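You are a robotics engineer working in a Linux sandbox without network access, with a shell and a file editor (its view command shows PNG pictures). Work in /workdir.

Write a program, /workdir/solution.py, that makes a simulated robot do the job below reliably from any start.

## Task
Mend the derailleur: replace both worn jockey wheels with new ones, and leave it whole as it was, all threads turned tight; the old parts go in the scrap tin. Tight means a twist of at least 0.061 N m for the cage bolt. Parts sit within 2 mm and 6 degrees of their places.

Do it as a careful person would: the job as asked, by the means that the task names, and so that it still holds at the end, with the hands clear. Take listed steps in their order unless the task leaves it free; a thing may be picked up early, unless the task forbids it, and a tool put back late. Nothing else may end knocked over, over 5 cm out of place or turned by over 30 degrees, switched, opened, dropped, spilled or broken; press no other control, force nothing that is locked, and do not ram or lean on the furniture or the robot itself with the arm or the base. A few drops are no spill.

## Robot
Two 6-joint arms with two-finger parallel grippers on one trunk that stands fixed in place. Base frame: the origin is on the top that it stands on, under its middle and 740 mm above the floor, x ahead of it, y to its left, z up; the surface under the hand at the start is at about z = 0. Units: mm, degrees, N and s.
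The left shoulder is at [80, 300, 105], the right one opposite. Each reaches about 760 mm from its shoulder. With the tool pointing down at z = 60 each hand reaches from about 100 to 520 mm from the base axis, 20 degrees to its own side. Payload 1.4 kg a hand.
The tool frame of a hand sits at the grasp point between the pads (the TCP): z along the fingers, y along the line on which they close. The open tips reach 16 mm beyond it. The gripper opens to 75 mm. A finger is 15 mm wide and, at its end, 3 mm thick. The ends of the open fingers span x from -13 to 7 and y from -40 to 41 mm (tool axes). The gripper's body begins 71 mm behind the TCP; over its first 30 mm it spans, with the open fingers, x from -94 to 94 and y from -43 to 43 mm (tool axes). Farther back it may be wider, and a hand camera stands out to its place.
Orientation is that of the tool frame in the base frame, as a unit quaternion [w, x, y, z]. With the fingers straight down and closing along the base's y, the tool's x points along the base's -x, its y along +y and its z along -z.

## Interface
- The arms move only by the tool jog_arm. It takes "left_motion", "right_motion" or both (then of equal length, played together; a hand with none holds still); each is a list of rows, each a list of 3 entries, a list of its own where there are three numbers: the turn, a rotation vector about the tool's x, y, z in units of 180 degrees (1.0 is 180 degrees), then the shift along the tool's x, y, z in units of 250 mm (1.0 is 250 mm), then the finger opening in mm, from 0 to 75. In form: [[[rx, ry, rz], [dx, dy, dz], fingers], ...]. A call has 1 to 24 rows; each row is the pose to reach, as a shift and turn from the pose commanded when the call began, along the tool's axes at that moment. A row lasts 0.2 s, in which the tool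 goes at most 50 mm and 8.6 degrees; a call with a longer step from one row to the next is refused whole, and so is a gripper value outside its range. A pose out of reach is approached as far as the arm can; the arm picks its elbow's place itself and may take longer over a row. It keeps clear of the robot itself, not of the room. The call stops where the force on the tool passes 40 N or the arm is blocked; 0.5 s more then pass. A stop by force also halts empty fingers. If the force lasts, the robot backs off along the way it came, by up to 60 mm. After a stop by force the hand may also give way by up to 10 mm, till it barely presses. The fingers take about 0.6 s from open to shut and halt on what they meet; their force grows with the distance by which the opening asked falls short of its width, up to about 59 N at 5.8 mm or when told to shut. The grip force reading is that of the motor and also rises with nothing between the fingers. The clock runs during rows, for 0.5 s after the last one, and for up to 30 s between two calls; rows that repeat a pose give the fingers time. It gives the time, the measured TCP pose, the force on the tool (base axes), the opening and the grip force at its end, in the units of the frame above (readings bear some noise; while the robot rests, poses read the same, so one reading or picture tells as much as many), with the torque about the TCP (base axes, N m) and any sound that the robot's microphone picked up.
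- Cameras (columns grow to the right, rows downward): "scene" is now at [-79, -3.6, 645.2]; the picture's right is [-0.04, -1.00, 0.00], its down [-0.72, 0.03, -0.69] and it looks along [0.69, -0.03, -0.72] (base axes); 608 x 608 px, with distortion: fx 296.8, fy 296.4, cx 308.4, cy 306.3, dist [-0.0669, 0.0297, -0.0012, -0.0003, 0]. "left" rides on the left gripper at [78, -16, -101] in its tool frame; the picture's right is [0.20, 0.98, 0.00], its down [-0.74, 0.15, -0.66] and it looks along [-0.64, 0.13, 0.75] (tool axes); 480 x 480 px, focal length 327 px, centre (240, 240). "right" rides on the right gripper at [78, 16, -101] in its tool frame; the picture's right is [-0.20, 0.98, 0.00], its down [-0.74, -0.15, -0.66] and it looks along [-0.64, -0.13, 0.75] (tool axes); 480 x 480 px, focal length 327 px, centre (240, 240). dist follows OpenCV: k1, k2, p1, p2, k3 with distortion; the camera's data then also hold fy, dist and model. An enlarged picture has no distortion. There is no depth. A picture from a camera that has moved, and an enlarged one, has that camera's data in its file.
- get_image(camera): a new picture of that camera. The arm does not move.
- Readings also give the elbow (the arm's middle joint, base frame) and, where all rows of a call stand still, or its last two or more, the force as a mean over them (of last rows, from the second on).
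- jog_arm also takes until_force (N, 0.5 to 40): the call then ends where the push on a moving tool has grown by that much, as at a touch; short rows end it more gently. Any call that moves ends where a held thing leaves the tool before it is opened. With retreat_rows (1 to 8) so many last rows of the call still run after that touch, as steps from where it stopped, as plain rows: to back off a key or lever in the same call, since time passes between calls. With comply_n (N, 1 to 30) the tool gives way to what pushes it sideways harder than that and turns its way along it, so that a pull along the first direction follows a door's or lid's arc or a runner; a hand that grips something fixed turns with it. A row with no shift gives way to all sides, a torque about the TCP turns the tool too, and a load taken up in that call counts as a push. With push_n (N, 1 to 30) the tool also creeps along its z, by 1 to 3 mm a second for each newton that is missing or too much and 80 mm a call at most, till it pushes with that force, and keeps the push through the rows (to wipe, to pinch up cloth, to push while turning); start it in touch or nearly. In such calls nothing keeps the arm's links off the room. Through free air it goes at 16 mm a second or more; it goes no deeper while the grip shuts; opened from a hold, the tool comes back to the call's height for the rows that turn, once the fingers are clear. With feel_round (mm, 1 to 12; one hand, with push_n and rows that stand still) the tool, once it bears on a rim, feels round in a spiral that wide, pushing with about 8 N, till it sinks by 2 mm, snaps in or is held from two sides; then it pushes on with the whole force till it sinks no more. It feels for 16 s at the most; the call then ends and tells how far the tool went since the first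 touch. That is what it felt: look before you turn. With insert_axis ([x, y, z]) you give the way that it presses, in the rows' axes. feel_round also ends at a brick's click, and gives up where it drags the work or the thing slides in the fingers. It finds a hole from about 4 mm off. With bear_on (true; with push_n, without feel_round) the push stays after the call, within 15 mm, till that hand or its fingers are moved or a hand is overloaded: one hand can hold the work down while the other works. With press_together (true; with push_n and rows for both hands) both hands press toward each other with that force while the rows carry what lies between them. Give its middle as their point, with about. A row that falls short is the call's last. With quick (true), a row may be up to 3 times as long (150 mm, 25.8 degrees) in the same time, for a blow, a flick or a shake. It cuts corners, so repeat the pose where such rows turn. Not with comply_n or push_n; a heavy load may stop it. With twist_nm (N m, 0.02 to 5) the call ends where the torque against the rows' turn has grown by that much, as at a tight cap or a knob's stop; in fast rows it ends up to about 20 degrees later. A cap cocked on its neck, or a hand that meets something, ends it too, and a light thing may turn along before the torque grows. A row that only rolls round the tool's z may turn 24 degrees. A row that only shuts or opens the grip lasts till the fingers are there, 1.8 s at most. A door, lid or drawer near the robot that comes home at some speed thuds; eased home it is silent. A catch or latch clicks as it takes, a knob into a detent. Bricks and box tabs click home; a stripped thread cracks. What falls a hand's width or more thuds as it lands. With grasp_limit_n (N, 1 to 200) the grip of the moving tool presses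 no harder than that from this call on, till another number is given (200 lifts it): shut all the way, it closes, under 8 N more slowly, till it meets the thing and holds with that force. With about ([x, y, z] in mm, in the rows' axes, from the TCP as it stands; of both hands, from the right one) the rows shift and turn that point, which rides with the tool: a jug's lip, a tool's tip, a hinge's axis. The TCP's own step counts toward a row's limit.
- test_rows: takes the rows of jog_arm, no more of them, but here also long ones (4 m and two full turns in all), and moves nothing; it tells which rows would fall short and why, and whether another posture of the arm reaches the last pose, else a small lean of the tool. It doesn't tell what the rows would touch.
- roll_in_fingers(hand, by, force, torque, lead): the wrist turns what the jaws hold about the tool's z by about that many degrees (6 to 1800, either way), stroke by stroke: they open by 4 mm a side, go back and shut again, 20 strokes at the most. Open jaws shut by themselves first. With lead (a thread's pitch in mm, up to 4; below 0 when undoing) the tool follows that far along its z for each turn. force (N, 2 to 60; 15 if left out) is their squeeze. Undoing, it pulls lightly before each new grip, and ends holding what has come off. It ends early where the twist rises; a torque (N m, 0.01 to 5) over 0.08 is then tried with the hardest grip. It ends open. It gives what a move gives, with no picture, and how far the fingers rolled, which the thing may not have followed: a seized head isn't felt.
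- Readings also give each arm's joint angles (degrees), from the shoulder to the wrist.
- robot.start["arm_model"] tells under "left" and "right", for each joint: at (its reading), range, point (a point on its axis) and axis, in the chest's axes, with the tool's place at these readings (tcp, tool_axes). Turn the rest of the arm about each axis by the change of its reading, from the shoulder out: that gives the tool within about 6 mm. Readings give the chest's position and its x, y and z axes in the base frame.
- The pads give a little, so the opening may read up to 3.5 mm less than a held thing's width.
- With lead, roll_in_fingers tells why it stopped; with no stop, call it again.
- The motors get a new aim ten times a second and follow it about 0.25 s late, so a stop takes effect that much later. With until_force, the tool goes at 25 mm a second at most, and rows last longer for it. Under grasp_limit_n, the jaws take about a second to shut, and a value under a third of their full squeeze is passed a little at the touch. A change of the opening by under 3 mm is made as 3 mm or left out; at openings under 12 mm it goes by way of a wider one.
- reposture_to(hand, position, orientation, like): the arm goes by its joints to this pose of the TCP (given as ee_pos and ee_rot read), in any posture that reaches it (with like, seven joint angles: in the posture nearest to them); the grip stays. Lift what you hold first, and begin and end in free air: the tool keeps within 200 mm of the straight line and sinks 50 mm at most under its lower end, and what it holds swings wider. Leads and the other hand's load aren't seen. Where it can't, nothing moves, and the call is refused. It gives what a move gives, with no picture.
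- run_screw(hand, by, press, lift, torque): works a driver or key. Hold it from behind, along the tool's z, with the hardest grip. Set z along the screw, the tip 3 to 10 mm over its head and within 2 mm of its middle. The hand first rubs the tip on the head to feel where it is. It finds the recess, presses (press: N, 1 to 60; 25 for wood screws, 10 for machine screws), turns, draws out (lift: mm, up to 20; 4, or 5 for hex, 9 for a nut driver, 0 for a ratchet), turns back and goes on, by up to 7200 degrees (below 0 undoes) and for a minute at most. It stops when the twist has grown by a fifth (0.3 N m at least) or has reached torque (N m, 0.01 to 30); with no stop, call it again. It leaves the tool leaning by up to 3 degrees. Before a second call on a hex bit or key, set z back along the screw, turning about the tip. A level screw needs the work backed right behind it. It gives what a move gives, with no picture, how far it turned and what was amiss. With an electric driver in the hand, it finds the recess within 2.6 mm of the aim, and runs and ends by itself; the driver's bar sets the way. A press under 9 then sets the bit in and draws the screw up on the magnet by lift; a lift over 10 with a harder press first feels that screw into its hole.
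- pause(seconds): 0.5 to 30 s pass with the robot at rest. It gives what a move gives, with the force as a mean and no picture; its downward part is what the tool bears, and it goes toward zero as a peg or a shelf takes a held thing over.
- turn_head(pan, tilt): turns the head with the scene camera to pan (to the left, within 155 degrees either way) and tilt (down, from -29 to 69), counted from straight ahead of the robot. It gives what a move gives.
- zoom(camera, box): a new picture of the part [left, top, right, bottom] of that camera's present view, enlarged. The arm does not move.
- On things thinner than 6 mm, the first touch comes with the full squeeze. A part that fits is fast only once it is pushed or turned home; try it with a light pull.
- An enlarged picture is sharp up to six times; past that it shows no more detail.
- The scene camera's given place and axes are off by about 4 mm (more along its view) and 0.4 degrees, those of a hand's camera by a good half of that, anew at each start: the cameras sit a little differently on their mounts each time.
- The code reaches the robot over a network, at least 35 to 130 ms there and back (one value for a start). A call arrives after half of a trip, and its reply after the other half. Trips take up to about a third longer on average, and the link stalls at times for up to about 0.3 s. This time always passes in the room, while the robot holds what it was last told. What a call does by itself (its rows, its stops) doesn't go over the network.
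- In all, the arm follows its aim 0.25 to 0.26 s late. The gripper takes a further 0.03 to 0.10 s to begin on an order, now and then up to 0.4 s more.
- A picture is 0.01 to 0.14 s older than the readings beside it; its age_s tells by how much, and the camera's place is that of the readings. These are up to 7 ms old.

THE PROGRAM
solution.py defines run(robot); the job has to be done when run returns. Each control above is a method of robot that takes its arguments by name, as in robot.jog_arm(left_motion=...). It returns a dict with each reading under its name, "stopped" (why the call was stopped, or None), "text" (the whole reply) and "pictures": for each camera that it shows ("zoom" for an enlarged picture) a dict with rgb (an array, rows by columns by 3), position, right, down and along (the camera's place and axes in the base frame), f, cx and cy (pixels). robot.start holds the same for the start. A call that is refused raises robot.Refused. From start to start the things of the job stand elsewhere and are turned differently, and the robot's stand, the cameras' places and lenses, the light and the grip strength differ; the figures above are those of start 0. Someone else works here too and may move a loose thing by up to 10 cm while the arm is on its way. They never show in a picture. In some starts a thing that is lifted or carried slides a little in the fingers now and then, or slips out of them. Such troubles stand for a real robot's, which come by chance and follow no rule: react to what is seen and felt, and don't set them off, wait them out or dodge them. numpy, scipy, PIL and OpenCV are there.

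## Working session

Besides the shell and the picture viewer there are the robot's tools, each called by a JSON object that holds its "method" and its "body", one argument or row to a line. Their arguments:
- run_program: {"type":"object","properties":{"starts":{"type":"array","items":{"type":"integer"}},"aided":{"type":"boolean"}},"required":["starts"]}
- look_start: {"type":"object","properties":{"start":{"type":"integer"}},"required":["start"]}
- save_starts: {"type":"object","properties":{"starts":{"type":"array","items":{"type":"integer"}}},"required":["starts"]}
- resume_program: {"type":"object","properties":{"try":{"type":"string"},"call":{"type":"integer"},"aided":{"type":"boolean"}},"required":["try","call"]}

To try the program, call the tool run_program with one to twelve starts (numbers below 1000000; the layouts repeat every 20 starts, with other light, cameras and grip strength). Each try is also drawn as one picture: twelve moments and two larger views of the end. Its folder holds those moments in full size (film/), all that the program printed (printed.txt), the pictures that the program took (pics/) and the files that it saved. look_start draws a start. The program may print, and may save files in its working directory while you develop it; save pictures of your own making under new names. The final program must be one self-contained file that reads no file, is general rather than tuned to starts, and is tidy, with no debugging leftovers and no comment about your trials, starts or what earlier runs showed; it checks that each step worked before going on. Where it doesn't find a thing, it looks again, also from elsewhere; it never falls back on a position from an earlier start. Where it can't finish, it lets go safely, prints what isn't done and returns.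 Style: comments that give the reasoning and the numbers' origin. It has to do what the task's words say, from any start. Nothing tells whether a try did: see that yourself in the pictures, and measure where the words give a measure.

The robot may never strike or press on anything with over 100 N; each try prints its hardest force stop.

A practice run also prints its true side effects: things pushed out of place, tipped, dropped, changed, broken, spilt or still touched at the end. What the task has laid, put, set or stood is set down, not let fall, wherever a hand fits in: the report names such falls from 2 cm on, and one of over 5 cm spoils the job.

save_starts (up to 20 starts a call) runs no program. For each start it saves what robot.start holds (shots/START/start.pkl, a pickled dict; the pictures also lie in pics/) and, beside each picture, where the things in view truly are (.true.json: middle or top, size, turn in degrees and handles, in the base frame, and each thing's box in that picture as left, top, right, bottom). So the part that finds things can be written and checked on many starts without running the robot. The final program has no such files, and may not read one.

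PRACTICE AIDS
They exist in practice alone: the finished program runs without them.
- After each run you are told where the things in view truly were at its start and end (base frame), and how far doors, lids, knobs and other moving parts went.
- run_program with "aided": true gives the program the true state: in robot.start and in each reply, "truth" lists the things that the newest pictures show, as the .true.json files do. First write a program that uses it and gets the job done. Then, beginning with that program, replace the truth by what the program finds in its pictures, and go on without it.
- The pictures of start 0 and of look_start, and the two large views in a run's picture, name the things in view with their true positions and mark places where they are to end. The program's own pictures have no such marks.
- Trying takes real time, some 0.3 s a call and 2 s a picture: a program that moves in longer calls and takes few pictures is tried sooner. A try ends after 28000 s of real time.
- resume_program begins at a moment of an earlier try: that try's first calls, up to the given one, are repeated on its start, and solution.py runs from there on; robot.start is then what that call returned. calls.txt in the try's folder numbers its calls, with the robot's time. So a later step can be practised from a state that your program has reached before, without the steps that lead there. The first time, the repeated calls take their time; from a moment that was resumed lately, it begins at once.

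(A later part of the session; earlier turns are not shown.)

```bash
cd /workdir/dev; cat p5_bench.py
```

```text
# ----------------------------------------------------------------------------------------------
# What stands where.
# ----------------------------------------------------------------------------------------------
def level(place, z, yaw=0.0):
    return Pose((place[0], place[1], z), about_z(yaw))


# Heights of the parts' origins when they are home.
WHEEL_Z, PLATE_Z, BOLT_Z = 50.0, 58.0, 50.0


class Bench:
    """The board's pose in the base frame, and all that is on it in the board frame."""

    def __init__(self, robot):
        self.robot, self.board, self.tin = robot, None, None
        self.posts = [post.copy() for post in POSTS]
        ends = ("right", "left")
        self.bolts = [Part(end + " cage bolt", BOLT, level(post, BOLT_Z)) for end, post in zip(ends, POSTS)]
        self.worn = [Part(end + " worn wheel", WORN, level(post, WHEEL_Z)) for end, post in zip(ends, POSTS)]
        self.new = [Part(end + " new wheel", NEW, level(peg, PEG_TOP + 4)) for end, peg in zip(ends, PEGS)]
        self.plate = Part("cage plate", PLATE, level(np.mean(POSTS, 0), PLATE_Z))
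        self.parts = [*self.bolts, *self.worn, *self.new, self.plate]
        self.hands = [Hand(robot, side, self) for side in ("right", "left")]

    def hulls(self, but=()):
        """Stand-ins for the loose parts, wherever they lie or are held."""
        held = {hand.load: hand.pose @ hand.grip for hand in self.hands if hand.load}
        return [solid for part in self.parts if part not in but for solid in placed(part.kind.hull, held.get(part, part.pose))]

    def landmarks(self):
        """The solids that a camera finds itself by, and those that may hide them."""
        return FIXTURES + DERAILLEUR, DRIVER + self.hulls() + (placed(TIN_HULL, self.tin) if self.tin else [])

    def tall(self):
        return DRIVER + BEHIND

    def obstacles(self, but=()):
        return FIXTURES[1:] + DERAILLEUR + DRIVER + BEHIND + placed(TIN_WALLS, self.tin) + self.hulls(but)

    def scene_view(self):
        """The head's view of the board, with the camera in the board frame; None if it is not seen."""
        whole = self.robot.zoom(camera="scene", box=[0, 0, 608, 608])["pictures"]["zoom"]
        view = View(whole, camera_of(whole))
        fit = find_board(view)
        note_fit("board", view, fit)  # DEV
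        if fit.agreeing < 200 or fit.share < 0.5:
            return None
        # The board lies flat; the fit's height and tilt are the camera's errors.
        board = level(view.on_level(view.project(fit.pose.p), 0.0)[0], 0.0, fit.pose.yaw)
        if self.board is None or norm(board.p - self.board.p) > 8 or abs(wrap(board.yaw - self.board.yaw)) > 2:
            self.board = board
            for hand in self.hands:
                hand.forget_board()
        view.camera = fit.pose.inverse() @ view.camera
        return view

    def survey(self):
        """Finds the board, turning the head if it must."""
        view = self.scene_view()
        for pan, tilt in ((0, 50), (30, 50), (-30, 50), (0, 35), (0, 65)):
            if view is None:
                self.robot.turn_head(pan=pan, tilt=tilt)
                view = self.scene_view()
        if view is None:
            raise Trouble("the job board is not to be seen")
        return view

    def see_tin(self, view):
        fit = find_tin(view, FIXTURES[1:] + DERAILLEUR + DRIVER + self.hulls())
        note_fit("tin", view, fit)  # DEV
        if fit.agreeing >= 40 and fit.share > 0.55:
            self.tin = level(fit.pose.p, MAT_Z, fit.pose.yaw)
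            return True
        return False

    def tin_stays(self, view):
        """False where a hand's view shows that the tin has left its place."""
        fit = find_part(view, TIN, self.tin, spread_of((3, 3, 0.3), (0.1, 0.1, 2)),
                        FIXTURES + DERAILLEUR + DRIVER + self.hulls(), (-3, 0, 3), 8, WOOD)
        note_fit("tin from hand", view, fit, self.tin)  # DEV
        if fit.agreeing >= 60 and fit.share > 0.7:
            self.tin = level(fit.pose.p, MAT_Z, fit.pose.yaw)
        return fit.expected < 40 or fit.share > 0.45
```

```bash
cd /workdir/dev; cat p6_job.py
```

```text
# ----------------------------------------------------------------------------------------------
# Handling parts.
# ----------------------------------------------------------------------------------------------
def up(z):
    return vec(0, 0, z)


OVER_TIN = MAT_Z + TIN_HEIGHT + 12  # a hand comes no lower before it has looked where the tin is
TOO_DEAR = 5.0                      # of the costs that approach gives: about degrees of lean


@dataclass
class Seat:
    """Where a part is to go; rise is how much higher it stands when it lands beside its hole or pin."""
    pose: Pose
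    rise: float = 0.0


class Handling:
    """Takes parts from place to place, with whichever hand suits."""

    def __init__(self, robot):
        self.robot, self.bench, self.working = robot, Bench(robot), None
        self.hands = self.bench.hands

    # -- getting about --------------------------------------------------------------------------
    def park(self, hand):
        """Beside the board's end, out of the other arm's way and of the head's view."""
        place = vec(220, 340 if hand.side == "left" else -340, 140)
        hand.travel(self.bench.board.inverse() @ Pose(place, pointing_down(0)))

    def use(self, hand):
        """Only one hand is over the board at a time; it first learns how its readings err there."""
        if self.working not in (None, hand):
            self.park(self.working)
        self.working = hand
        if hand.seen_at is None:
            seen, side = 0, 1 if hand.side == "left" else -1
            for x, y, roll in ((-70, 70, 0), (-50, 40, 50), (-90, 110, -30), (-40, 120, 0), (-90, 0, 30)):
                place = vec(x, side * y, 100)
                hand.travel(hand.at(place, hand.bearing(place) - side * roll))
                seen += hand.look() is not None
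                if seen == 2:
                    return
            raise Trouble("the %s hand's camera does not find the board" % hand.side)

    def look(self, hand):
        """A look that must succeed: where it fails, the hand rises a little and looks again."""
        for _ in range(3):
            view = hand.look()
            if view:
                return view
            hand.move(hand.pose.shifted(z=12), 60)
        raise Trouble("the %s hand lost sight of the board" % hand.side)

    def find_tin(self):
        if self.working:
            self.park(self.working)
        if not self.bench.see_tin(self.bench.survey()):
            raise Trouble("the scrap tin is not to be seen")

    def hover(self, hand, place, yaw, opening=None):
        """Brings the steered point to a place, or as near above it as is safe from a tin that was moved."""
        hand.travel(hand.at(vec(*place[:2], max(place[2], OVER_TIN)), yaw), opening)
        view = self.look(hand)
        if place[2] < OVER_TIN and not self.bench.tin_stays(view):
            self.find_tin()
            raise Trouble("the scrap tin has been moved")

    # -- choosing a hand and its heading --------------------------------------------------------
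    def approach(self, hand, part, pose, lift=6.0, sides=(-90, 90)):
        """The cost of having a hand on a part at a pose, and the best heading for it.  A round part is
        taken any way; the plate is taken across its bar, with the hand turned to one of two sides."""
        kind, bearing, obstacles = part.kind, hand.bearing(pose.p), self.bench.obstacles(but=[part])
        if kind is PLATE:
            yaws = [pose.yaw + side for side in sides if abs(wrap(pose.yaw + side - bearing)) < 112]
        else:
            yaws = bearing + np.arange(-100, 101, 10)
        best, outline = (np.inf, 0.0), hand_outline(kind.opening)
        for yaw in yaws:
            tool = tips_at(pose.p, pose.p[2] + kind.tips, yaw)
            room, headroom = (room_between(tool(outline), solids) for solids in (obstacles, self.bench.tall()))
            cost = (hand.lean(tool.shifted(z=lift)) + 0.2 * max(0, 5 - room) + 2 * max(0, -room)
                    + 0.03 * max(0, 30 - headroom) + abs(wrap(yaw - bearing)) / 150)
            best = min(best, (cost, wrap(yaw)))
        return best

    def choose(self, part, seats):
        """The cheapest way of taking a part to one of some seats: cost, hand, seat and two headings."""
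        ways = []
        for hand in [hand for hand in self.hands if hand.load is part] or self.hands:
            sides = (-90, 90) if part.kind is PLATE else (0,)  # one side for both ends: it is not turned round
            if hand.load:
                sides = [wrap(hand.pose.yaw - (hand.pose @ hand.grip).yaw)]
            for side in sides:
                cost, yaw = (0.0, None) if hand.load else self.approach(hand, part, part.pose, sides=[side])
                for seat in seats:
                    cost_there, yaw_there = self.approach(hand, part, seat.pose, seat.rise + 2, [side])
                    ways.append((cost + cost_there, hand, seat, yaw, yaw_there))
        way = min(ways, key=lambda way: way[0] + 0.4 * (way[1] is not self.working))
        say("choose", part.name, np.array([w[0] for w in ways]), way[1].side, way[2].pose.p, way[3:])  # DEV
        return way

    def spots(self, part, taker=None):
        """A few bare places on the mat to lay a wheel or the plate, between the arms and in a taker's reach."""
        obstacles, outline = self.bench.obstacles(but=[part]), np.vstack([solid.outline for solid in part.kind.hull])
        outline = np.c_[outline, np.full(len(outline), 8.0)]
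        poses = [level((x, y), MAT_Z + 4, yaw) for x in range(-105, 60, 15) for y in range(-225, 230, 15) for yaw in (0, 90)
                 if part.kind is PLATE or yaw == 0]
        poses.sort(key=lambda pose: norm(self.bench.board(pose.p)[:2] - (240, 0)))
        bare = (pose for pose in poses if (np.abs(pose(outline)[:, :2]) < MAT_HALF).all()
                and room_between(pose(outline), obstacles) > 10)
        return [Seat(pose) for pose in itertools.islice(
            (pose for pose in bare if taker is None or self.approach(taker, part, pose)[0] < TOO_DEAR / 2), 6)]

    # -- seeing parts ---------------------------------------------------------------------------
    def see(self, hand, part, wide):
        """Finds a lying part again, within wide mm of where it was and at the same height."""
        kind, bolts = part.kind, [solid for bolt in self.bench.bolts for solid in placed(BOLT.hull, bolt.pose)]
        view = hand.zoom(part.pose.p, kind.radius + 8)
        fit = find_part(view, kind.shape, part.pose, spread_of((wide / 2, wide / 2, 0.3), (0.7, 0.7, 4)), bolts, kind.turns, wide)
        note_fit(part.name, view, fit, part.pose)  # DEV
        if fit.share < 0.4:
            raise Lost(part, "is not where it was")
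        part.pose = fit.pose

    def see_load(self, hand):
        """Finds how the load sits in the fingers now: it can slide and swing between the pads."""
        kind = hand.load.kind
        view = hand.zoom(hand.place + up(kind.top / 2), kind.radius + 8)
        tool, best = hand.pose, Fit(None)
        axes = block_diag(tool.R, tool.R)
        for wide in (None, 2.5, 8):
            if best.share < 0.75:
                fit = find_part(view, kind.shape, tool @ hand.grip, axes @ kind.slide @ axes.T, wide=wide)
                best = max(best, fit, key=lambda fit: fit.agreeing)
        note_fit("held " + hand.load.name, view, best if best.pose else fit, tool @ hand.grip)  # DEV
        if best.share > 0.4:
            hand.grip = tool.inverse() @ best.pose

    def see_post(self, hand, index):
        guess = level(self.bench.posts[index], POST_TOP)
        view = hand.zoom(guess.p, 14)
        fit = find_part(view, POST, guess, spread_of((1.5, 1.5, 0.01), 0.01), wide=3)
        note_fit("post %d" % index, view, fit, guess)  # DEV
        if fit.share < 0.5:
            raise Trouble("a post of the cage is not bare")
        self.bench.posts[index] = fit.pose.p[:2]

    # -- taking and putting ---------------------------------------------------------------------
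    def take(self, hand, part, yaw):
        kind = part.kind
        clear = kind.top - kind.tips + 2

        def spot(rise):
            return part.pose.p + up(max(kind.tips, MAT_Z - part.pose.p[2]) + rise)

        def over(rise):
            return hand.at(spot(rise), yaw + wrap(part.pose.yaw + 90 - yaw, 180) if kind is PLATE else yaw)

        self.hover(hand, spot(clear + 6), yaw, kind.opening)
        if self.shows_well(part):
            self.see(hand, part, 9)
        hand.move(over(clear), 40)
        hand.settle(over(clear), 1.2, (-2, 2))
        hand.move(over(0), 25)
        hand.settle(over(0), 1.0, (-0.9, 0.9), 1.5)
        hand.fingers(0, grasp_limit_n=kind.squeeze)
        if abs(hand.width - kind.width) > 2.5:
            show(hand, "bad width")  # DEV
            hand.fingers(kind.opening)
            raise Lost(part, "is not between the fingers")
        self.hold(hand, part)
        hand.move(hand.pose.shifted(z=13), 20)

    def shows_well(self, part):
        """Bolts stand in known holes, and a worn wheel on the cage is black on black."""
        return part.kind is not BOLT and not (part.kind is WORN and part.pose.p[2] > WHEEL_Z - 2)

    def hold(self, hand, part):
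        """Notes how a part sits in the shut fingers, while it still lies at a known height."""
        hand.look()
        if part.kind in (NEW, PLATE):
            self.see(hand, part, 3)
        hand.load, hand.grip = part, hand.pose.inverse() @ part.pose
        if part.kind is BOLT:
            hand.grip.p[1] = 0.0  # the pads have centred it
        show(hand, "holds %s %s" % (part.name, hand.grip.p))  # DEV

    def heading(self, hand, seat, yaw):
        """The heading near yaw at which the load lies as its seat does."""
        if hand.load.kind is not PLATE:
            return yaw
        return yaw + wrap(seat.pose.yaw - (hand.at(seat.pose.p, yaw) @ hand.grip).yaw, 180)

    def insert(self, hand, seat, yaw):
        """Lowers the load onto its pin or into its hole.

        Sight and arm are good to some 0.6 mm, about the play that there is, and the wrist is too soft to
        rub the load along the rim.  So it is set down lightly, and lifted to a spot nearby till it sinks.
        """
        rim, enough = seat.pose.p + up(seat.rise), min(2.0, 0.6 * seat.rise)

        def over(aim, rise=0.0):
            return hand.at(rim + np.r_[aim, rise], self.heading(hand, seat, yaw))

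        for radius, count in ((0, 3), (0.7, 5), (0, 2), (1.3, 8), (0.7, 5), (2.0, 12)):
            hand.move(over((0, 0), hand.load.kind.hover), 40)
            hand.look()
            self.see_load(hand)
            hand.move(over((0, 0), 2.5), 25)
            hand.settle(over((0, 0)), 1.0, (1, 4), 0.6)
            hand.look()
            landings = []
            for aim in ring(0, 0, radius, count):
                hand.settle(over(aim), 0.5, (1, 4), 0.4 if hand.load.kind is PLATE else 3, 3)
                hand.dip(rim[2] - enough - 2)
                say("   hop", hand.load.name, aim, hand.place - rim, "F %.0f t %.0f" % (hand.force[2], hand.reply["time"]))  # DEV
                if rim[2] - hand.place[2] > enough:
                    hand.follow(hand.line(over(hand.place[:2] - rim[:2], -seat.rise - 1.5), 12))
                    hand.look()
                    say("  home", hand.load.name, hand.place - seat.pose.p)  # DEV
                    if hand.place[2] - seat.pose.p[2] < min(3.0, 0.45 * seat.rise):
                        return
                    landings.append(hand.place[2] - rim[2])
                    hand.move(over(aim, 2.5), 15)
                else:
                    landings.append(hand.place[2] - rim[2])
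                    hand.dip(rim[2] + 2.5, rest=True)
            # A load that lands on the rim gives by about 0.4 mm; anything much else means that it has slid.
            if abs(np.median(landings) + 0.4) > 1:
                hand.grip.p[2] += np.median(landings) + 0.4
        raise Trouble("the %s does not go into its place" % hand.load.name)

    def put(self, hand, seat, yaw):
        part = hand.load
        self.hover(hand, seat.pose.p + up(seat.rise + part.kind.hover), self.heading(hand, seat, yaw))
        if seat.rise:
            self.insert(hand, seat, yaw)
        else:
            self.see_load(hand)
            near = hand.at(seat.pose.p + up(5), self.heading(hand, seat, yaw))
            hand.move(near, 50)
            hand.settle(near, 1.5, (-2, 2))
            hand.move(near.shifted(z=-6.5), 20)

    def release(self, hand, seat):
        part, pose = hand.load, hand.pose @ hand.grip
        hand.load, part.pose = None, level(pose.p, seat.pose.p[2], pose.yaw)
        hand.fingers(part.kind.width + 11)
        hand.move(hand.pose.shifted(z=part.kind.top - part.kind.tips + 10), 40)
        if part.kind is not BOLT:
            hand.look()
            self.see(hand, part, 4)
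            if norm(part.pose.p - seat.pose.p) > (3 if seat.rise else 10):
                raise Lost(part, "did not stay in its place")
        check(self, hand, part)  # DEV

    def carry(self, part, seats, posts=()):
        """Takes a part to the best of some seats, which a function gives; posts are looked at first."""
        if posts:
            self.lay_aside()  # a load would hide them
        cost, hand, seat, yaw, yaw_there = self.choose(part, seats())
        if cost > TOO_DEAR and part.kind is not BOLT:  # no one hand can do it all: the mat is the go-between
            taker = min(self.hands, key=lambda hand: min(self.approach(hand, part, seat.pose)[0] for seat in seats()))
            self.move_part(part, self.spots(part, taker))
            cost, hand, seat, yaw, yaw_there = self.choose(part, seats())
        if posts:
            self.use(hand)
            self.hover(hand, vec(*seat.pose.p[:2], POST_TOP + 14), yaw_there, NEW.opening)
            for index in posts:
                self.see_post(hand, index)
        self.move_part(part, seats())

    def move_part(self, part, seats):
        cost, hand, seat, yaw, yaw_there = self.choose(part, seats) if seats else (np.inf,) + (None,) * 4
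        if cost > 3 * TOO_DEAR:
            raise Trouble("no hand can take the %s to its place" % part.name)
        self.use(hand)
        if hand.load is None:
            self.take(hand, part, yaw)
        self.put(hand, seat, yaw_there)
        self.release(hand, seat)

    def lay_aside(self):
        """Frees the hands: a bolt goes to its hole in the holder, anything else onto the mat."""
        for part in [hand.load for hand in self.hands if hand.load]:
            self.move_part(part, self.holder_seats(part) if part.kind is BOLT else self.spots(part))

    def holder_seats(self, bolt):
        return [Seat(level(HOLES[self.bench.bolts.index(bolt)], HOLDER_TOP - 8), 8)]
```

```bash
cd /workdir/dev; cat p7_job.py devhooks.py full.py
```

```text
# ----------------------------------------------------------------------------------------------
# The job.  The bolts need so little twist that the fingers turn them by their heads.
# ----------------------------------------------------------------------------------------------
LEAD = 0.8 / 360  # an M5 thread's rise in mm for each degree
THREAD = 2200.0   # degrees from tight to free: 4.9 mm of thread are in the post
TIGHT = 0.061     # N m, from the task


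class Job(Handling):
    def __init__(self, robot):
        super().__init__(robot)
        self.out = [0.0, 0.0]   # degrees by which each bolt is undone
        self.twists = [[], []]  # what the wrist read while each bolt still ran freely

    def prepare(self):
        for hand in self.hands:
            fit = find_mount(self.robot.start["pictures"][hand.side], hand.side, self.robot.start[hand.side + "_width"])
            say("mount", hand.side, fit.agreeing, round(fit.share, 2), fit.pose.p - hand.mount.p)  # DEV
            hand.mount = fit.pose
        self.bench.survey()
        for hand in self.hands:
            self.park(hand)
        self.find_tin()
        for hand in reversed(self.hands):
            self.use(hand)

    def make_room(self):
        """Where the tin leaves no room for a finger beside the bolts' holder, it is pushed a little way off."""
        tin = self.bench.tin
        hole = min(tin.inverse()(np.c_[HOLES, (0, 0)])[:, :2], key=lambda hole: (np.abs(hole) - TIN_HALF).max())
        gap, axis = max((abs(hole[axis]) - TIN_HALF[axis], axis) for axis in (0, 1))
        if gap < 15:  # an open finger reaches 13 mm from the bolt
            outward = tin.R[:, axis] * np.sign(hole[axis])
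            start = vec(*(tin.p + (TIN_HALF[axis] + 14) * outward)[:2], HOLDER_TOP + 3.5)
            square = tin.yaw + 90 * (1 - axis)  # the shut fingers push with the back of one of them
            hand, yaw = min(((hand, hand.bearing(start) + wrap(square - hand.bearing(start), 180)) for hand in self.hands),
                            key=lambda way: way[0].lean(way[0].at(start, way[1])))
            self.use(hand)
            self.hover(hand, start, yaw, 0)
            hand.move(hand.at(start, yaw), 30)
            hand.settle(hand.at(start, yaw), 2, (-1, 1))
            hand.move(hand.at(start - (10 + 21 - gap) * outward, yaw), 15)  # 10 mm till it touches
            self.find_tin()

    # -- the bolts ------------------------------------------------------------------------------
    def sweep(self, hand, place):
        """The widest range of headings, up to half a turn, over which a hand stands upright on a place."""
        yaws, best, run = hand.bearing(np.r_[place, 0]) + np.arange(-110, 111, 10), [0], []
        for yaw in yaws:
            run = run + [yaw] if hand.lean(tips_at(place, PLATE_Z + 8, yaw)) < 2.5 else []
            best = max(best, run, key=len)
        middle, half = (best[0] + best[-1]) / 2, min(90.0, max(0.0, (best[-1] - best[0]) / 2 - 5))
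        return middle - half, middle + half

    def bolt_hand(self, index):
        """The hand that turns a bolt in the fewest strokes, of those that reach its hole in the holder,
        and the two headings of its strokes."""
        ways, bolt = [], self.bench.bolts[index]
        for hand in [hand for hand in self.hands if hand.load is bolt] or self.hands:
            low, high = self.sweep(hand, self.bench.posts[index])
            cost = self.approach(hand, bolt, self.holder_seats(bolt)[0].pose, 10)[0]
            ways.append((cost - (high - low) / 40 + 0.5 * (hand is not self.working), hand, low, high))
        say("bolt hand", [(w[1].side, np.array([w[0], *w[2:]])) for w in ways])  # DEV
        return min(ways, key=lambda way: way[0])[1:]

    def see_hole(self, hand, index):
        """Where one of the plate's holes seems to be, if the plate lies on the posts as it should."""
        guess, hole = level(self.bench.plate.pose.p, PLATE_Z, self.bench.plate.pose.yaw), vec(0, 72 * index - 36, 0)
        view = hand.zoom(guess(hole), 20)
        fit = find_part(view, PLATE.shape, guess, spread_of((2, 2, 0.01), 0.01), self.bench.hulls(self.bench.parts[2:]), wide=5)
        note_fit("hole %d" % index, view, fit, guess)  # DEV
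        if fit.share < 0.4:
            raise Trouble("the cage plate is not on its posts")
        return fit.pose(hole)

    def tips_on(self, out):
        """The fingertips' height on a bolt that is so many degrees out: on its head, clear of the plate."""
        return PLATE_Z + 2.0 + 0.75 * LEAD * np.clip(out, 0, THREAD)

    def strokes(self, index, way):
        """Turns a bolt out (1) or in (-1), stroke after stroke.  Yields the hand after each, still holding the head."""
        hand, low, high = self.bolt_hand(index)
        bolt, yaws = self.bench.bolts[index], (low, high)[::way]
        self.use(hand)
        if hand.load is None:
            self.hover(hand, vec(*self.bench.posts[index], PLATE_Z + 15), yaws[0], BOLT.opening)
            hand.fingers(BOLT.opening, grasp_limit_n=BOLT.squeeze)
            self.bench.posts[index] = self.see_hole(hand, index)[:2]
            hand.move(tips_at(self.bench.posts[index], self.tips_on(self.out[index]), yaws[0]), 30)
        for stroke in itertools.count():
            place, heights = self.bench.posts[index], [self.tips_on(self.out[index] + k * way * (high - low)) for k in (0, 1)]
            if hand.load is None:
                hand.settle(tips_at(place, heights[0], yaws[0]), 1.5, (-0.9, 0.9), 8)
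            hand.load = None
            hand.swing(place, (hand.place[2], heights[1]), yaws, 0)
            show(hand, "stroke %d %d" % (index, self.out[index]))  # DEV
            if abs(hand.width - BOLT.width) > 2.5:
                raise Trouble("the %s is not between the fingers" % bolt.name)
            self.out[index] += way * (high - low)
            bolt.pose = level(place, BOLT_Z + LEAD * np.clip(self.out[index], 0, THREAD))
            yield hand
            hand.swing(place, (heights[1], heights[1]), yaws[::-1], BOLT.opening)
            if stroke % 4 == 0 and hand.look():  # the derailleur gives way a little in its cradle
                self.bench.posts[index] = self.see_hole(hand, index)[:2]

    def turn_bolt(self, index, way, target):
        for hand in self.strokes(index, way):
            if way < 0:
                self.twists[index].append(hand.twist)
            if (self.out[index] - target) * way >= 0:
                return hand

    def let_go(self, hand):
        hand.fingers(BOLT.opening)
        hand.move(hand.pose.shifted(z=12), 40)

    def ease(self, index):
        self.let_go(self.turn_bolt(index, 1, THREAD / 2))

    def unscrew(self, index):
        """Undoes a bolt and stands it in the holder.  It is free if the plate stays down when it is lifted."""
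        bolt = self.bench.bolts[index]
        if bolt.pose.p[2] >= BOLT_Z and not any(hand.load for hand in self.hands):
            hand = self.turn_bolt(index, 1, THREAD + 200)
            self.hold(hand, bolt)
            before = self.see_hole(hand, index)
            hand.grip.p[0] = hand.pose.inverse()(vec(*before[:2], bolt.pose.p[2]))[0]
            hand.move(hand.pose.shifted(z=5), 15)
            hand.look()
            moved = norm(self.see_hole(hand, index) - before)
            say("lift test %.1f" % moved)  # DEV
            if moved > 2:
                hand.move(hand.pose.shifted(z=-5), 15)
                hand.load, self.out[index] = None, THREAD - 500
                self.let_go(hand)
                raise Trouble("the %s is not free yet" % bolt.name)
            hand.move(hand.pose.shifted(z=8), 20)
        self.move_part(bolt, self.holder_seats(bolt))

    def start_bolt(self, index):
        """Sets a bolt into its hole and gives it half of its turns, which leave the plate free to shift."""
        bolt, (hand, low, high) = self.bench.bolts[index], self.bolt_hand(index)
        if bolt.pose.p[2] < BOLT_Z or hand.load:
            self.use(hand)
            if hand.load is None:
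                self.take(hand, bolt, self.approach(hand, bolt, bolt.pose)[1])
                self.see_load(hand)
            self.hover(hand, vec(*self.bench.posts[index], PLATE_Z + 16), high)
            self.bench.posts[index] = self.see_hole(hand, index)[:2]
            mouth = BOLT_Z + LEAD * THREAD
            self.insert(hand, Seat(level(self.bench.posts[index], mouth), PLATE_Z - mouth), high)
            self.out[index], self.twists[index], bolt.pose = THREAD, [], level(self.bench.posts[index], mouth)
        self.let_go(self.turn_bolt(index, -1, THREAD / 2))

    def tighten(self, index):
        """Turns a bolt in till the fingers slip on its head.  The wrist's reading holds the joints' friction,
        so the twist is counted from what it read while the bolt ran freely, as a mean of three strokes."""
        last = []
        for hand in self.strokes(index, -1):
            (self.twists[index] if self.out[index] > 300 else last).append(hand.twist)
            if len(last) >= 3 and np.mean(last[-3:]) - np.median(self.twists[index]) > TIGHT:
                say("tight", np.array(self.twists[index]), np.array(last))  # DEV
                self.let_go(hand)
                check(self, hand, self.bench.bolts[index])  # DEV
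                return
            if self.out[index] < -THREAD:
                raise Trouble("the %s does not come tight" % self.bench.bolts[index].name)

    # -- the plate and the wheels ---------------------------------------------------------------
    def plate_off(self):
        self.carry(self.bench.plate, lambda: [Seat(level(RAILS, RAIL_TOP + 3))])

    def scrap(self, index):
        wheel, other = self.bench.worn[index], self.bench.worn[1 - index]

        def seats():
            places = [self.bench.tin(vec(x, 0, TIN_FLOOR + 4)) for x in (-26, 26)]
            return [Seat(Pose(place)) for place in places if norm(place - other.pose.p) > 30]

        if wheel.pose.p[2] > WHEEL_Z - 2:
            wheel.pose = level(self.bench.posts[index], WHEEL_Z)
        self.carry(wheel, seats)

    def fit_wheel(self, index):
        self.carry(self.bench.new[index], lambda: [Seat(level(self.bench.posts[index], WHEEL_Z), 10)], [index])

    def plate_on(self):
        """Sets the plate on the posts.  An end that stands on its post instead of round it is 2 mm high,
        and so seems to lie in different places from two sides."""
        def seats():
            a, b = self.bench.posts
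            return [Seat(level((a + b) / 2, PLATE_Z, np.degrees(np.arctan2(a[0] - b[0], b[1] - a[1]))), 2.0)]

        plate = self.bench.plate
        self.carry(plate, seats, [0, 1])
        hand, places, slants = self.working, [], []
        for yaw in self.sweep(hand, plate.pose.p[:2]):
            self.hover(hand, plate.pose.p + up(18), yaw, 75)
            places.append(np.array([self.see_hole(hand, index) for index in (0, 1)]))
            sights = (hand.pose @ hand.mount).p - places[-1]
            slants.append(sights / sights[:, 2:])
        apart = slants[0] - slants[1]
        heights = ((places[1] - places[0]) * apart).sum(1) / (apart ** 2).sum(1)
        say("plate heights", heights, places[0][:, :2].ravel(), places[1][:, :2].ravel(), np.ravel(self.bench.posts))  # DEV
        if heights.max() > 1.1:
            plate.pose = plate.pose.shifted(z=heights.mean())
            self.plate_off()
            raise Trouble("the cage plate did not sit on its posts")

    def steps(self):
        """The first bolt stays half in while the other is worked, so that the plate is always held."""
        return [("finding the board", self.prepare),
                ("making room at the holder", self.make_room),
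                ("easing the right cage bolt", self.ease, 0),
                ("taking out the left cage bolt", self.unscrew, 1),
                ("taking out the right cage bolt", self.unscrew, 0),
                ("taking off the cage plate", self.plate_off),
                ("scrapping the right worn wheel", self.scrap, 0),
                ("scrapping the left worn wheel", self.scrap, 1),
                ("fitting the right new wheel", self.fit_wheel, 0),
                ("fitting the left new wheel", self.fit_wheel, 1),
                ("putting the cage plate back", self.plate_on),
                ("starting the right cage bolt", self.start_bolt, 0),
                ("starting the left cage bolt", self.start_bolt, 1),
                ("tightening the left cage bolt", self.tighten, 1),
                ("tightening the right cage bolt", self.tighten, 0)]

    def recover(self, trouble):
        """Gets the working hand clear, and finds a lost part again."""
        hand = self.working
        if hand:
            if hand.load is None:
                hand.fingers(min(75, hand.width + 12))
            hand.move(hand.pose.shifted(z=max(0.0, CLEAR_Z - hand.place[2])), 40)
        if isinstance(trouble, Lost):
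            snapshot(self)  # DEV
            raise trouble  # DEV

    def attempt(self, step, *arguments):
        for _ in range(4):
            try:
                return step(*arguments)
            except (Trouble, self.robot.Refused) as trouble:
                say("TROUBLE", trouble, CALLS)  # DEV
                last = trouble
                self.recover(trouble)
        raise last

    def do(self, first=0):
        steps = self.steps()
        for number, (name, *step) in enumerate(steps):
            if number < first:  # DEV
                continue  # DEV
            say("STEP", number, name, CALLS)  # DEV
            checkpoint("%d" % number, self.robot, self)  # DEV
            try:
                self.attempt(*step)
            except (Trouble, self.robot.Refused) as trouble:
                print("Stopped: %s.  Not done: %s." % (trouble, "; ".join(name for name, *_ in steps[number:])))
                break
        else:
            print("Both jockey wheels are replaced and both bolts are tight.")
        if self.working:
            self.lay_aside()
            self.park(self.working)

# ---- development hooks ----
import pickle, time as _time
np.set_printoptions(precision=2, suppress=True, linewidth=200)
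LOOKS = []
VERBOSE = 0
def say(*a):
    with open('dev.txt', 'a') as f: print(*a, file=f)
def draw(view, fits, name):
    im = cv2.resize(view.rgb, None, fx=2, fy=2, interpolation=cv2.INTER_CUBIC)
    for fit in fits:
        if hasattr(fit, 'pixels'):
            for u, g in zip(fit.pixels, fit.agree):
                cv2.circle(im, tuple(int(v) for v in np.round((u * 2 + .5) * 16)), 22, (0, 255, 0) if g else (255, 0, 255), -1, cv2.LINE_AA, 4)
    cv2.imwrite(name, im[..., ::-1], [cv2.IMWRITE_JPEG_QUALITY, 90])
def note_look(hand, view, fit, guess, chi):
    n = len(LOOKS); tip = hand.mount.inverse()(vec(0, 0, TIP_Z))
    LOOKS.append(dict(rgb=cv2.imencode('.jpg', view.rgb, [cv2.IMWRITE_JPEG_QUALITY, 97])[1], side=hand.side, f=view.f, centre=view.centre, p=view.camera.p, R=view.camera.R, mp=hand.mount.p, mR=hand.mount.R, width=hand.width, q=hand.q, t=hand.reply['time'], info=fit.information, n=fit.agreeing, share=fit.share, heading=hand.heading.copy(), bp=hand.bench.board.p, bR=hand.bench.board.R))
    if VERBOSE > 0 or chi < 0 or chi > 20: say('  look', n, hand.side, 't', hand.reply['time'], 'fit', fit.agreeing, round(fit.share, 2), 'tip', fit.pose(tip), 'surprise', fit.pose(tip) - guess(tip), 'yaw %.1f tilt %.1f' % (hand.pose.yaw, hand.pose.tilt), 'chi %.0f' % chi)
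    if chi < 0 or chi > 20: draw(view, [fit], 'look%03d.jpg' % n)
def note_settle(hand, miss, change, urge):
    if VERBOSE > 1: say('    settle', -miss, 'change', change, 'urge', urge.max())
def show(hand, tag=''):
    r = hand.reply
    say(tag, hand.side[0], 't', r['time'], 'tip', hand.pose(vec(0, 0, TIP_Z)), 'yaw %.1f tilt %.1f' % (hand.pose.yaw, hand.pose.tilt), 'w', hand.width, 'grip', r[hand.side + '_gripper_force'], 'F', hand.force, 'T', r[hand.side + '_wrist_torque'], r['stopped'] or '', extra(r))
def extra(r):
    return ' | '.join(l for l in r['text'].split('\n') if not l.startswith(('left_', 'right_', 'time', 'chest', 'head', 'left joints', 'right joints')))
def truth(robot, *names, cam='scene', box=None):
    r = robot.get_image(camera=cam) if box is None else robot.zoom(camera=cam, box=box)
    for o in r.get('truth', []):
        if 'centre' in o and any(n in o['name'] for n in names): say('   truth', o['name'], o['centre'], o['yaw'], o['tilt'])
SENDS = []
def note_send(hand, batch, options, reply):
    CALLS[1] = reply['time']; q0 = hand.q.copy(); c0 = hand.command_q(); cs = []; c = c0
    for b in batch: c = hand.joints_at(b, c); cs.append(c)
    hand.read(reply)
    SENDS.append(dict(side=hand.side, q0=q0, c0=c0, cs=np.array(cs), q1=hand.q.copy(), t=reply['time'], opt=options, w=hand.width, F=hand.force, T=reply[hand.side + '_wrist_torque'], stopped=reply['stopped']))
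def save():
    pickle.dump(SENDS, open('sends.pkl', 'wb'))
    pickle.dump(LOOKS, open('looks.pkl', 'wb'))

CALLS = [0, 0]
class Counted:
    def __init__(self, robot): self._r = robot; self.start = robot.start; self.Refused = robot.Refused
    def __getattr__(self, name):
        f = getattr(self._r, name)
        def g(**k):
            r = f(**k); CALLS[0] += 1
            if 'truth' in r: self.truth = r['truth']
            return r
        return g
def checkpoint(name, robot, obj):
    class P(pickle.Pickler):
        def persistent_id(self, o):
            if o is robot: return 'robot'
            if isinstance(o, type) and globals().get(o.__name__) is o and o.__module__ == Pose.__module__: return o.__name__
            for k in ('NEW', 'WORN', 'PLATE', 'BOLT'):
                if o is globals()[k]: return k
    with open('ck_%s.pkl' % name, 'wb') as f: P(f).dump((CALLS[0], obj))
    say('CHECKPOINT', name, 'call', CALLS[0])
def restore(path, robot):
    class U(pickle.Unpickler):
        def persistent_load(self, i): return robot if i == 'robot' else globals()[i]
    CALLS[0], obj = U(open(path, 'rb')).load()
    return obj
FITS = []
def note_fit(name, view, fit, guess=None):
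    n = len(FITS)
    FITS.append(dict(name=name, rgb=cv2.imencode('.jpg', view.rgb, [cv2.IMWRITE_JPEG_QUALITY, 97])[1], f=view.f, centre=view.centre, cp=view.camera.p, cR=view.camera.R, hidden=np.packbits(view.hidden), ratio=view.mat_ratio, p=fit.pose.p, R=fit.pose.R, gp=guess and guess.p, gR=guess and guess.R))
    d = guess.step_to(fit.pose) if guess else np.zeros(6)
    say('  fit', n, name, fit.agreeing, round(fit.share, 2), fit.pose.p, 'yaw %.1f tilt %.1f' % (fit.pose.yaw, fit.pose.tilt), 'moved', d[:3], np.degrees(d[3:]))
    draw(view, [fit], 'fit%03d.jpg' % n)
def check(job, hand, part):
    r = job.robot.get_image(camera=hand.side); b = job.bench.board.p
    key = {id(NEW): 'red', id(WORN): 'worn', id(PLATE): 'plate', id(BOLT): 'bolt'}[id(part.kind)]
    say('DONE', part.name, part.pose.p, 't', hand.reply['time'], 'calls', CALLS[0], [(o['centre'], o['yaw'], o['tilt']) for o in r.get('truth', []) if 'centre' in o and key in o['name']])
_save0 = save
def save():
    _save0(); pickle.dump(FITS, open('fits.pkl', 'wb'))

def snapshot(job):
    r = job.robot.zoom(camera='scene', box=[150, 200, 470, 520])
    say('   snapshot', [(o['name'], o.get('centre'), o.get('yaw'), o.get('tilt')) for o in r.get('truth', [])])
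    if job.working: job.robot.get_image(camera=job.working.side)
def run(robot):
    robot = Counted(robot)
    try: Job(robot).do()
    finally: save()
```

```bash
cd /workdir/dev; cat sends.py; cat mock.py; cat lg.sh; cat e20.py; cat t28.py | head -60
```

```text
import pickle, sys, numpy as np
np.set_printoptions(precision=2, suppress=True, linewidth=200)
run=sys.argv[1]; S=pickle.load(open('/workdir/runs/%s/sends.pkl'%run,'rb'))
for a,b in zip(sys.argv[2::2],sys.argv[3::2]):
    for s in S:
        if float(a)<=s['t']<=float(b): print(s['side'][0], s['t'], len(s['cs']), 'dq', s['q1']-s['q0'], 'q1-c', s['q1']-s['cs'][-1], 'w', s['w'], 'F', s['F'], 'T', s['T'], (s['stopped'] or '')[:40])
    print()
"""Dry run of the whole logic on ideal kinematics, with the vision stubbed out; checks clearances."""
import sys, os, pickle, json, time, tempfile
os.chdir(tempfile.mkdtemp())
src=''.join(open('/workdir/dev/'+f).read() for f in 'p1_geo.py p2_model.py p3_vis.py p4_hand.py p5_bench.py p6_job.py p7_job.py devhooks.py'.split())
exec(compile(src,'sol','exec'))
LOG=[]
def say(*a): LOG.append(' '.join(str(x) for x in a))
def nothing(*a,**k): pass
note_look=note_fit=check=checkpoint=snapshot=note_send=nothing
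class Refused(Exception): pass
class Mock:
    Refused=Refused
    def __init__(s,n):
        s.start=pickle.load(open(f'/workdir/shots/{n}/start.pkl','rb')); s.r={k:v for k,v in s.start.items()}; s.r['stopped']=None; s.r['text']=''
        T=json.load(open(f'/workdir/shots/{n}/pics/000_scene.true.json'))['things']
        s.board=Pose([*next(t for t in T if 'board' in t['name'])['centre'][:2],0])
        t=next(t for t in T if 'tin' in t['name'] and 'centre' in t and 'goal' not in t['name']); s.tin=level(s.board.inverse()(t['centre']),9,t['yaw']+90); s.worst={}
    def jog_arm(s,**k):
        side='left' if 'left_motion' in k else 'right'; h=next(h for h in s.job.hands if h.side==side); rows=k[side+'_motion']; assert len(rows)<=24
        last=Pose(); q=h.q; lim=3 if k.get('quick') else 1
        for rot,sh,w in rows:
            p=Pose(np.array(sh)*250,turn(np.array(rot)*np.pi)); st=last.step_to(p); last=p
            assert norm(st[:3])<=50*lim and np.degrees(norm(st[3:]))<=8.6*lim, st
            c=h.command@p; q=h.joints_at(c,q); s.r['time']+=.2
            if h.arm.margin(q)<0: say('  !! joint range',q)
            t=h.pose_at(q,h.state); out=t(hand_outline(max(w,h.width) if w else h.width)[::3])
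            for name,sol in (('tall',DRIVER+BEHIND),('tin',placed(TIN_WALLS,s.tin)),('fix',FIXTURES[1:]+DERAILLEUR)):
                d=room_between(out,sol)
                if d<s.worst.get(name,(99,))[0]: s.worst[name]=(round(d,1),s.step)
        s.r['time']+=.5
        if w==0 and not s.step.startswith('make'):
            tip=t(vec(0,0,15)); part=h.load or min(s.job.bench.parts,key=lambda p:norm(p.pose.p+up(p.kind.tips)-tip)); w=part.kind.width
        x,y,z,ww=Rotation.from_matrix(c.R).as_quat(); qq=np.insert(q,2,0)
        s.r.update({side+'_ee_pos':c.p,side+'_ee_rot':[ww,x,y,z],side+'_joint angles':qq,side+'_width':w,side+'_wrist_torque':[0,0,.1*(s.job.out[s.idx]<0)]})
        return dict(s.r)
def go(n):
    global find_mount, find_part
    m=Mock(n); job=m.job=Job(m); B=job.bench; m.step=''; m.idx=0; del LOG[:]
    Hand.TRAIL=Hand.PLAY=np.zeros(6)
    for h in job.hands: h.trail=Hand.TRAIL
    class V:
        def __init__(s,h): s.camera=h.pose@h.mount
    def look(h): h.seen_at=h.q.copy(); return V(h)
    Hand.look=look; Hand.zoom=lambda h,*a,**k:V(h)
    find_mount=lambda pic,side,w: Fit(nominal_mount(side),100,100)
    find_part=lambda v,shape,guess,*a,**k: Fit(guess,100,100)
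    def survey(b): b.board=m.board; return 1
    def see_tin(b,v):
        if m.step.startswith('make_room'): m.tin=m.tin.shifted(x=15)
        b.tin=m.tin; return True
    Bench.survey=survey; Bench.see_tin=see_tin
    att=job.attempt
    def attempt(step,*a):
        m.step=step.__name__+str(a); m.idx=a[0] if a else 0
        if step.__name__=='plate_off' and hasattr(m,'moved'): m.tin=m.moved
        return att(step,*a)
    job.attempt=attempt
    if 'HOOK' in globals(): HOOK(m,job)
    t=time.time(); job.do()
    print('== layout',n,'board',m.board.p,'tin',m.tin.p,m.tin.yaw,'robot time %.0f cpu %.0f'%(m.r['time'],time.time()-t),m.worst)
    for l in LOG:
        if l.startswith(('choose','TROUBLE','  !!')) and len(sys.argv)<4 or l.startswith(('TROUBLE','  !!')) or l.startswith('bolt hand') and len(sys.argv)<3: print('  ',l[:200])
if __name__=='__main__':
    for n in sys.argv[1:]: go(int(n))
#!/bin/bash
sed 's/np.float64//g' /workdir/runs/$1/dev.txt | grep -v "^CHECKPOINT\|^bolt hand" | cut -c1-${2:-200}
def run(robot):
    robot = Counted(robot)
    try:
        job = restore('/workdir/runs/029_start12/ck_14.pkl', robot)
        hand, low, high = job.bolt_hand(0); place = job.bench.posts[0]
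        def yaw():
            r = robot.zoom(camera='right', box=[180, 240, 300, 360])
            return [(o['centre'][2], o['yaw']) for o in r.get('truth', []) if 'bolt' in o['name'] and o['centre'][1] < -120]
        job.hover(hand, vec(*place, PLATE_Z + 15), high, BOLT.opening)
        place = job.see_hole(hand, 0)[:2]
        hand.move(tips_at(place, 61, high), 30)
        send0 = hand.send
        for stroke in range(10):
            hand.settle(tips_at(place, 60.5, high), 1.5, (-0.9, 0.9), 8)
            hand.send = lambda c, o=None, **k: send0(c, o, twist_nm=0.08, **k)
            try: hand.swing(place, (60.5, 60.5), (high, low), 0)
            except Trouble as e: say(e)
            hand.send = send0
            show(hand, 'stroke %d' % stroke); say(hand.reply['stopped'], yaw())
            hand.swing(place, (60.5, 60.5), (hand.pose.yaw, high), BOLT.opening)
            if stroke % 3 == 0: hand.look(); place = job.see_hole(hand, 0)[:2]
    finally: save()
exec(open('/workdir/dev/lib3.py').read())
exec(open('/workdir/dev/p5_bench.py').read())
import time
others = FIXTURES[1:] + DERAILLEUR + DRIVER + BEHIND + placed(PLATE.hull, level((-40,0),58)) + [s for p in POSTS for s in placed(DISC, level(p,50))]+ [s for p in PEGS for s in placed(DISC, level(p,25))]
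for s,rgb,f,c,p,R,t,y in pickle.load(open('scenes.pkl','rb')):
    v=View(dict(rgb=rgb,f=f,cx=c[0]+.5,cy=c[1]+.5),Pose(p,R)); t0=time.time()
    pose,sc=find_tin(v,others); print(s,np.round(pose.p[:2]-t),round(wrap(pose.yaw-y,180)),round(sc,2),round(time.time()-t0,1),end=' | ')
print()
for run,t,ids in (('029_start12',(45,-215,0),(14,29,36,40,41,44,45,47)),('029_start0',(45,-215,0),(15,24,29,33,34,37,38)),('029_start6',(45,-215,0),(14,31,36)),('029_start14',(-25,-134,-3),(0,1,2,4))):
    V=look_views(run)
    for i in ids:
        v=V[i]; out=[]; o=others+(placed(DISC,level(v.tool.p,v.tool.p[2]-11.5)) if i in (40,44,33,37) else [])+ placed(PLATE.hull, level(RAILS,24))
        for d in ((4,3),(-15,0),(0,25),(-60,50)):
            pose,sc=find_tin(v,o,level((t[0]+d[0],t[1]+d[1]),MAT_Z,t[2]))
            out.append('%5.1f %5.1f %4.1f %5.2f'%(*(pose.p[:2]-t[:2]),pose.yaw-t[2],sc))
        print(run,i,' | '.join(out))
```

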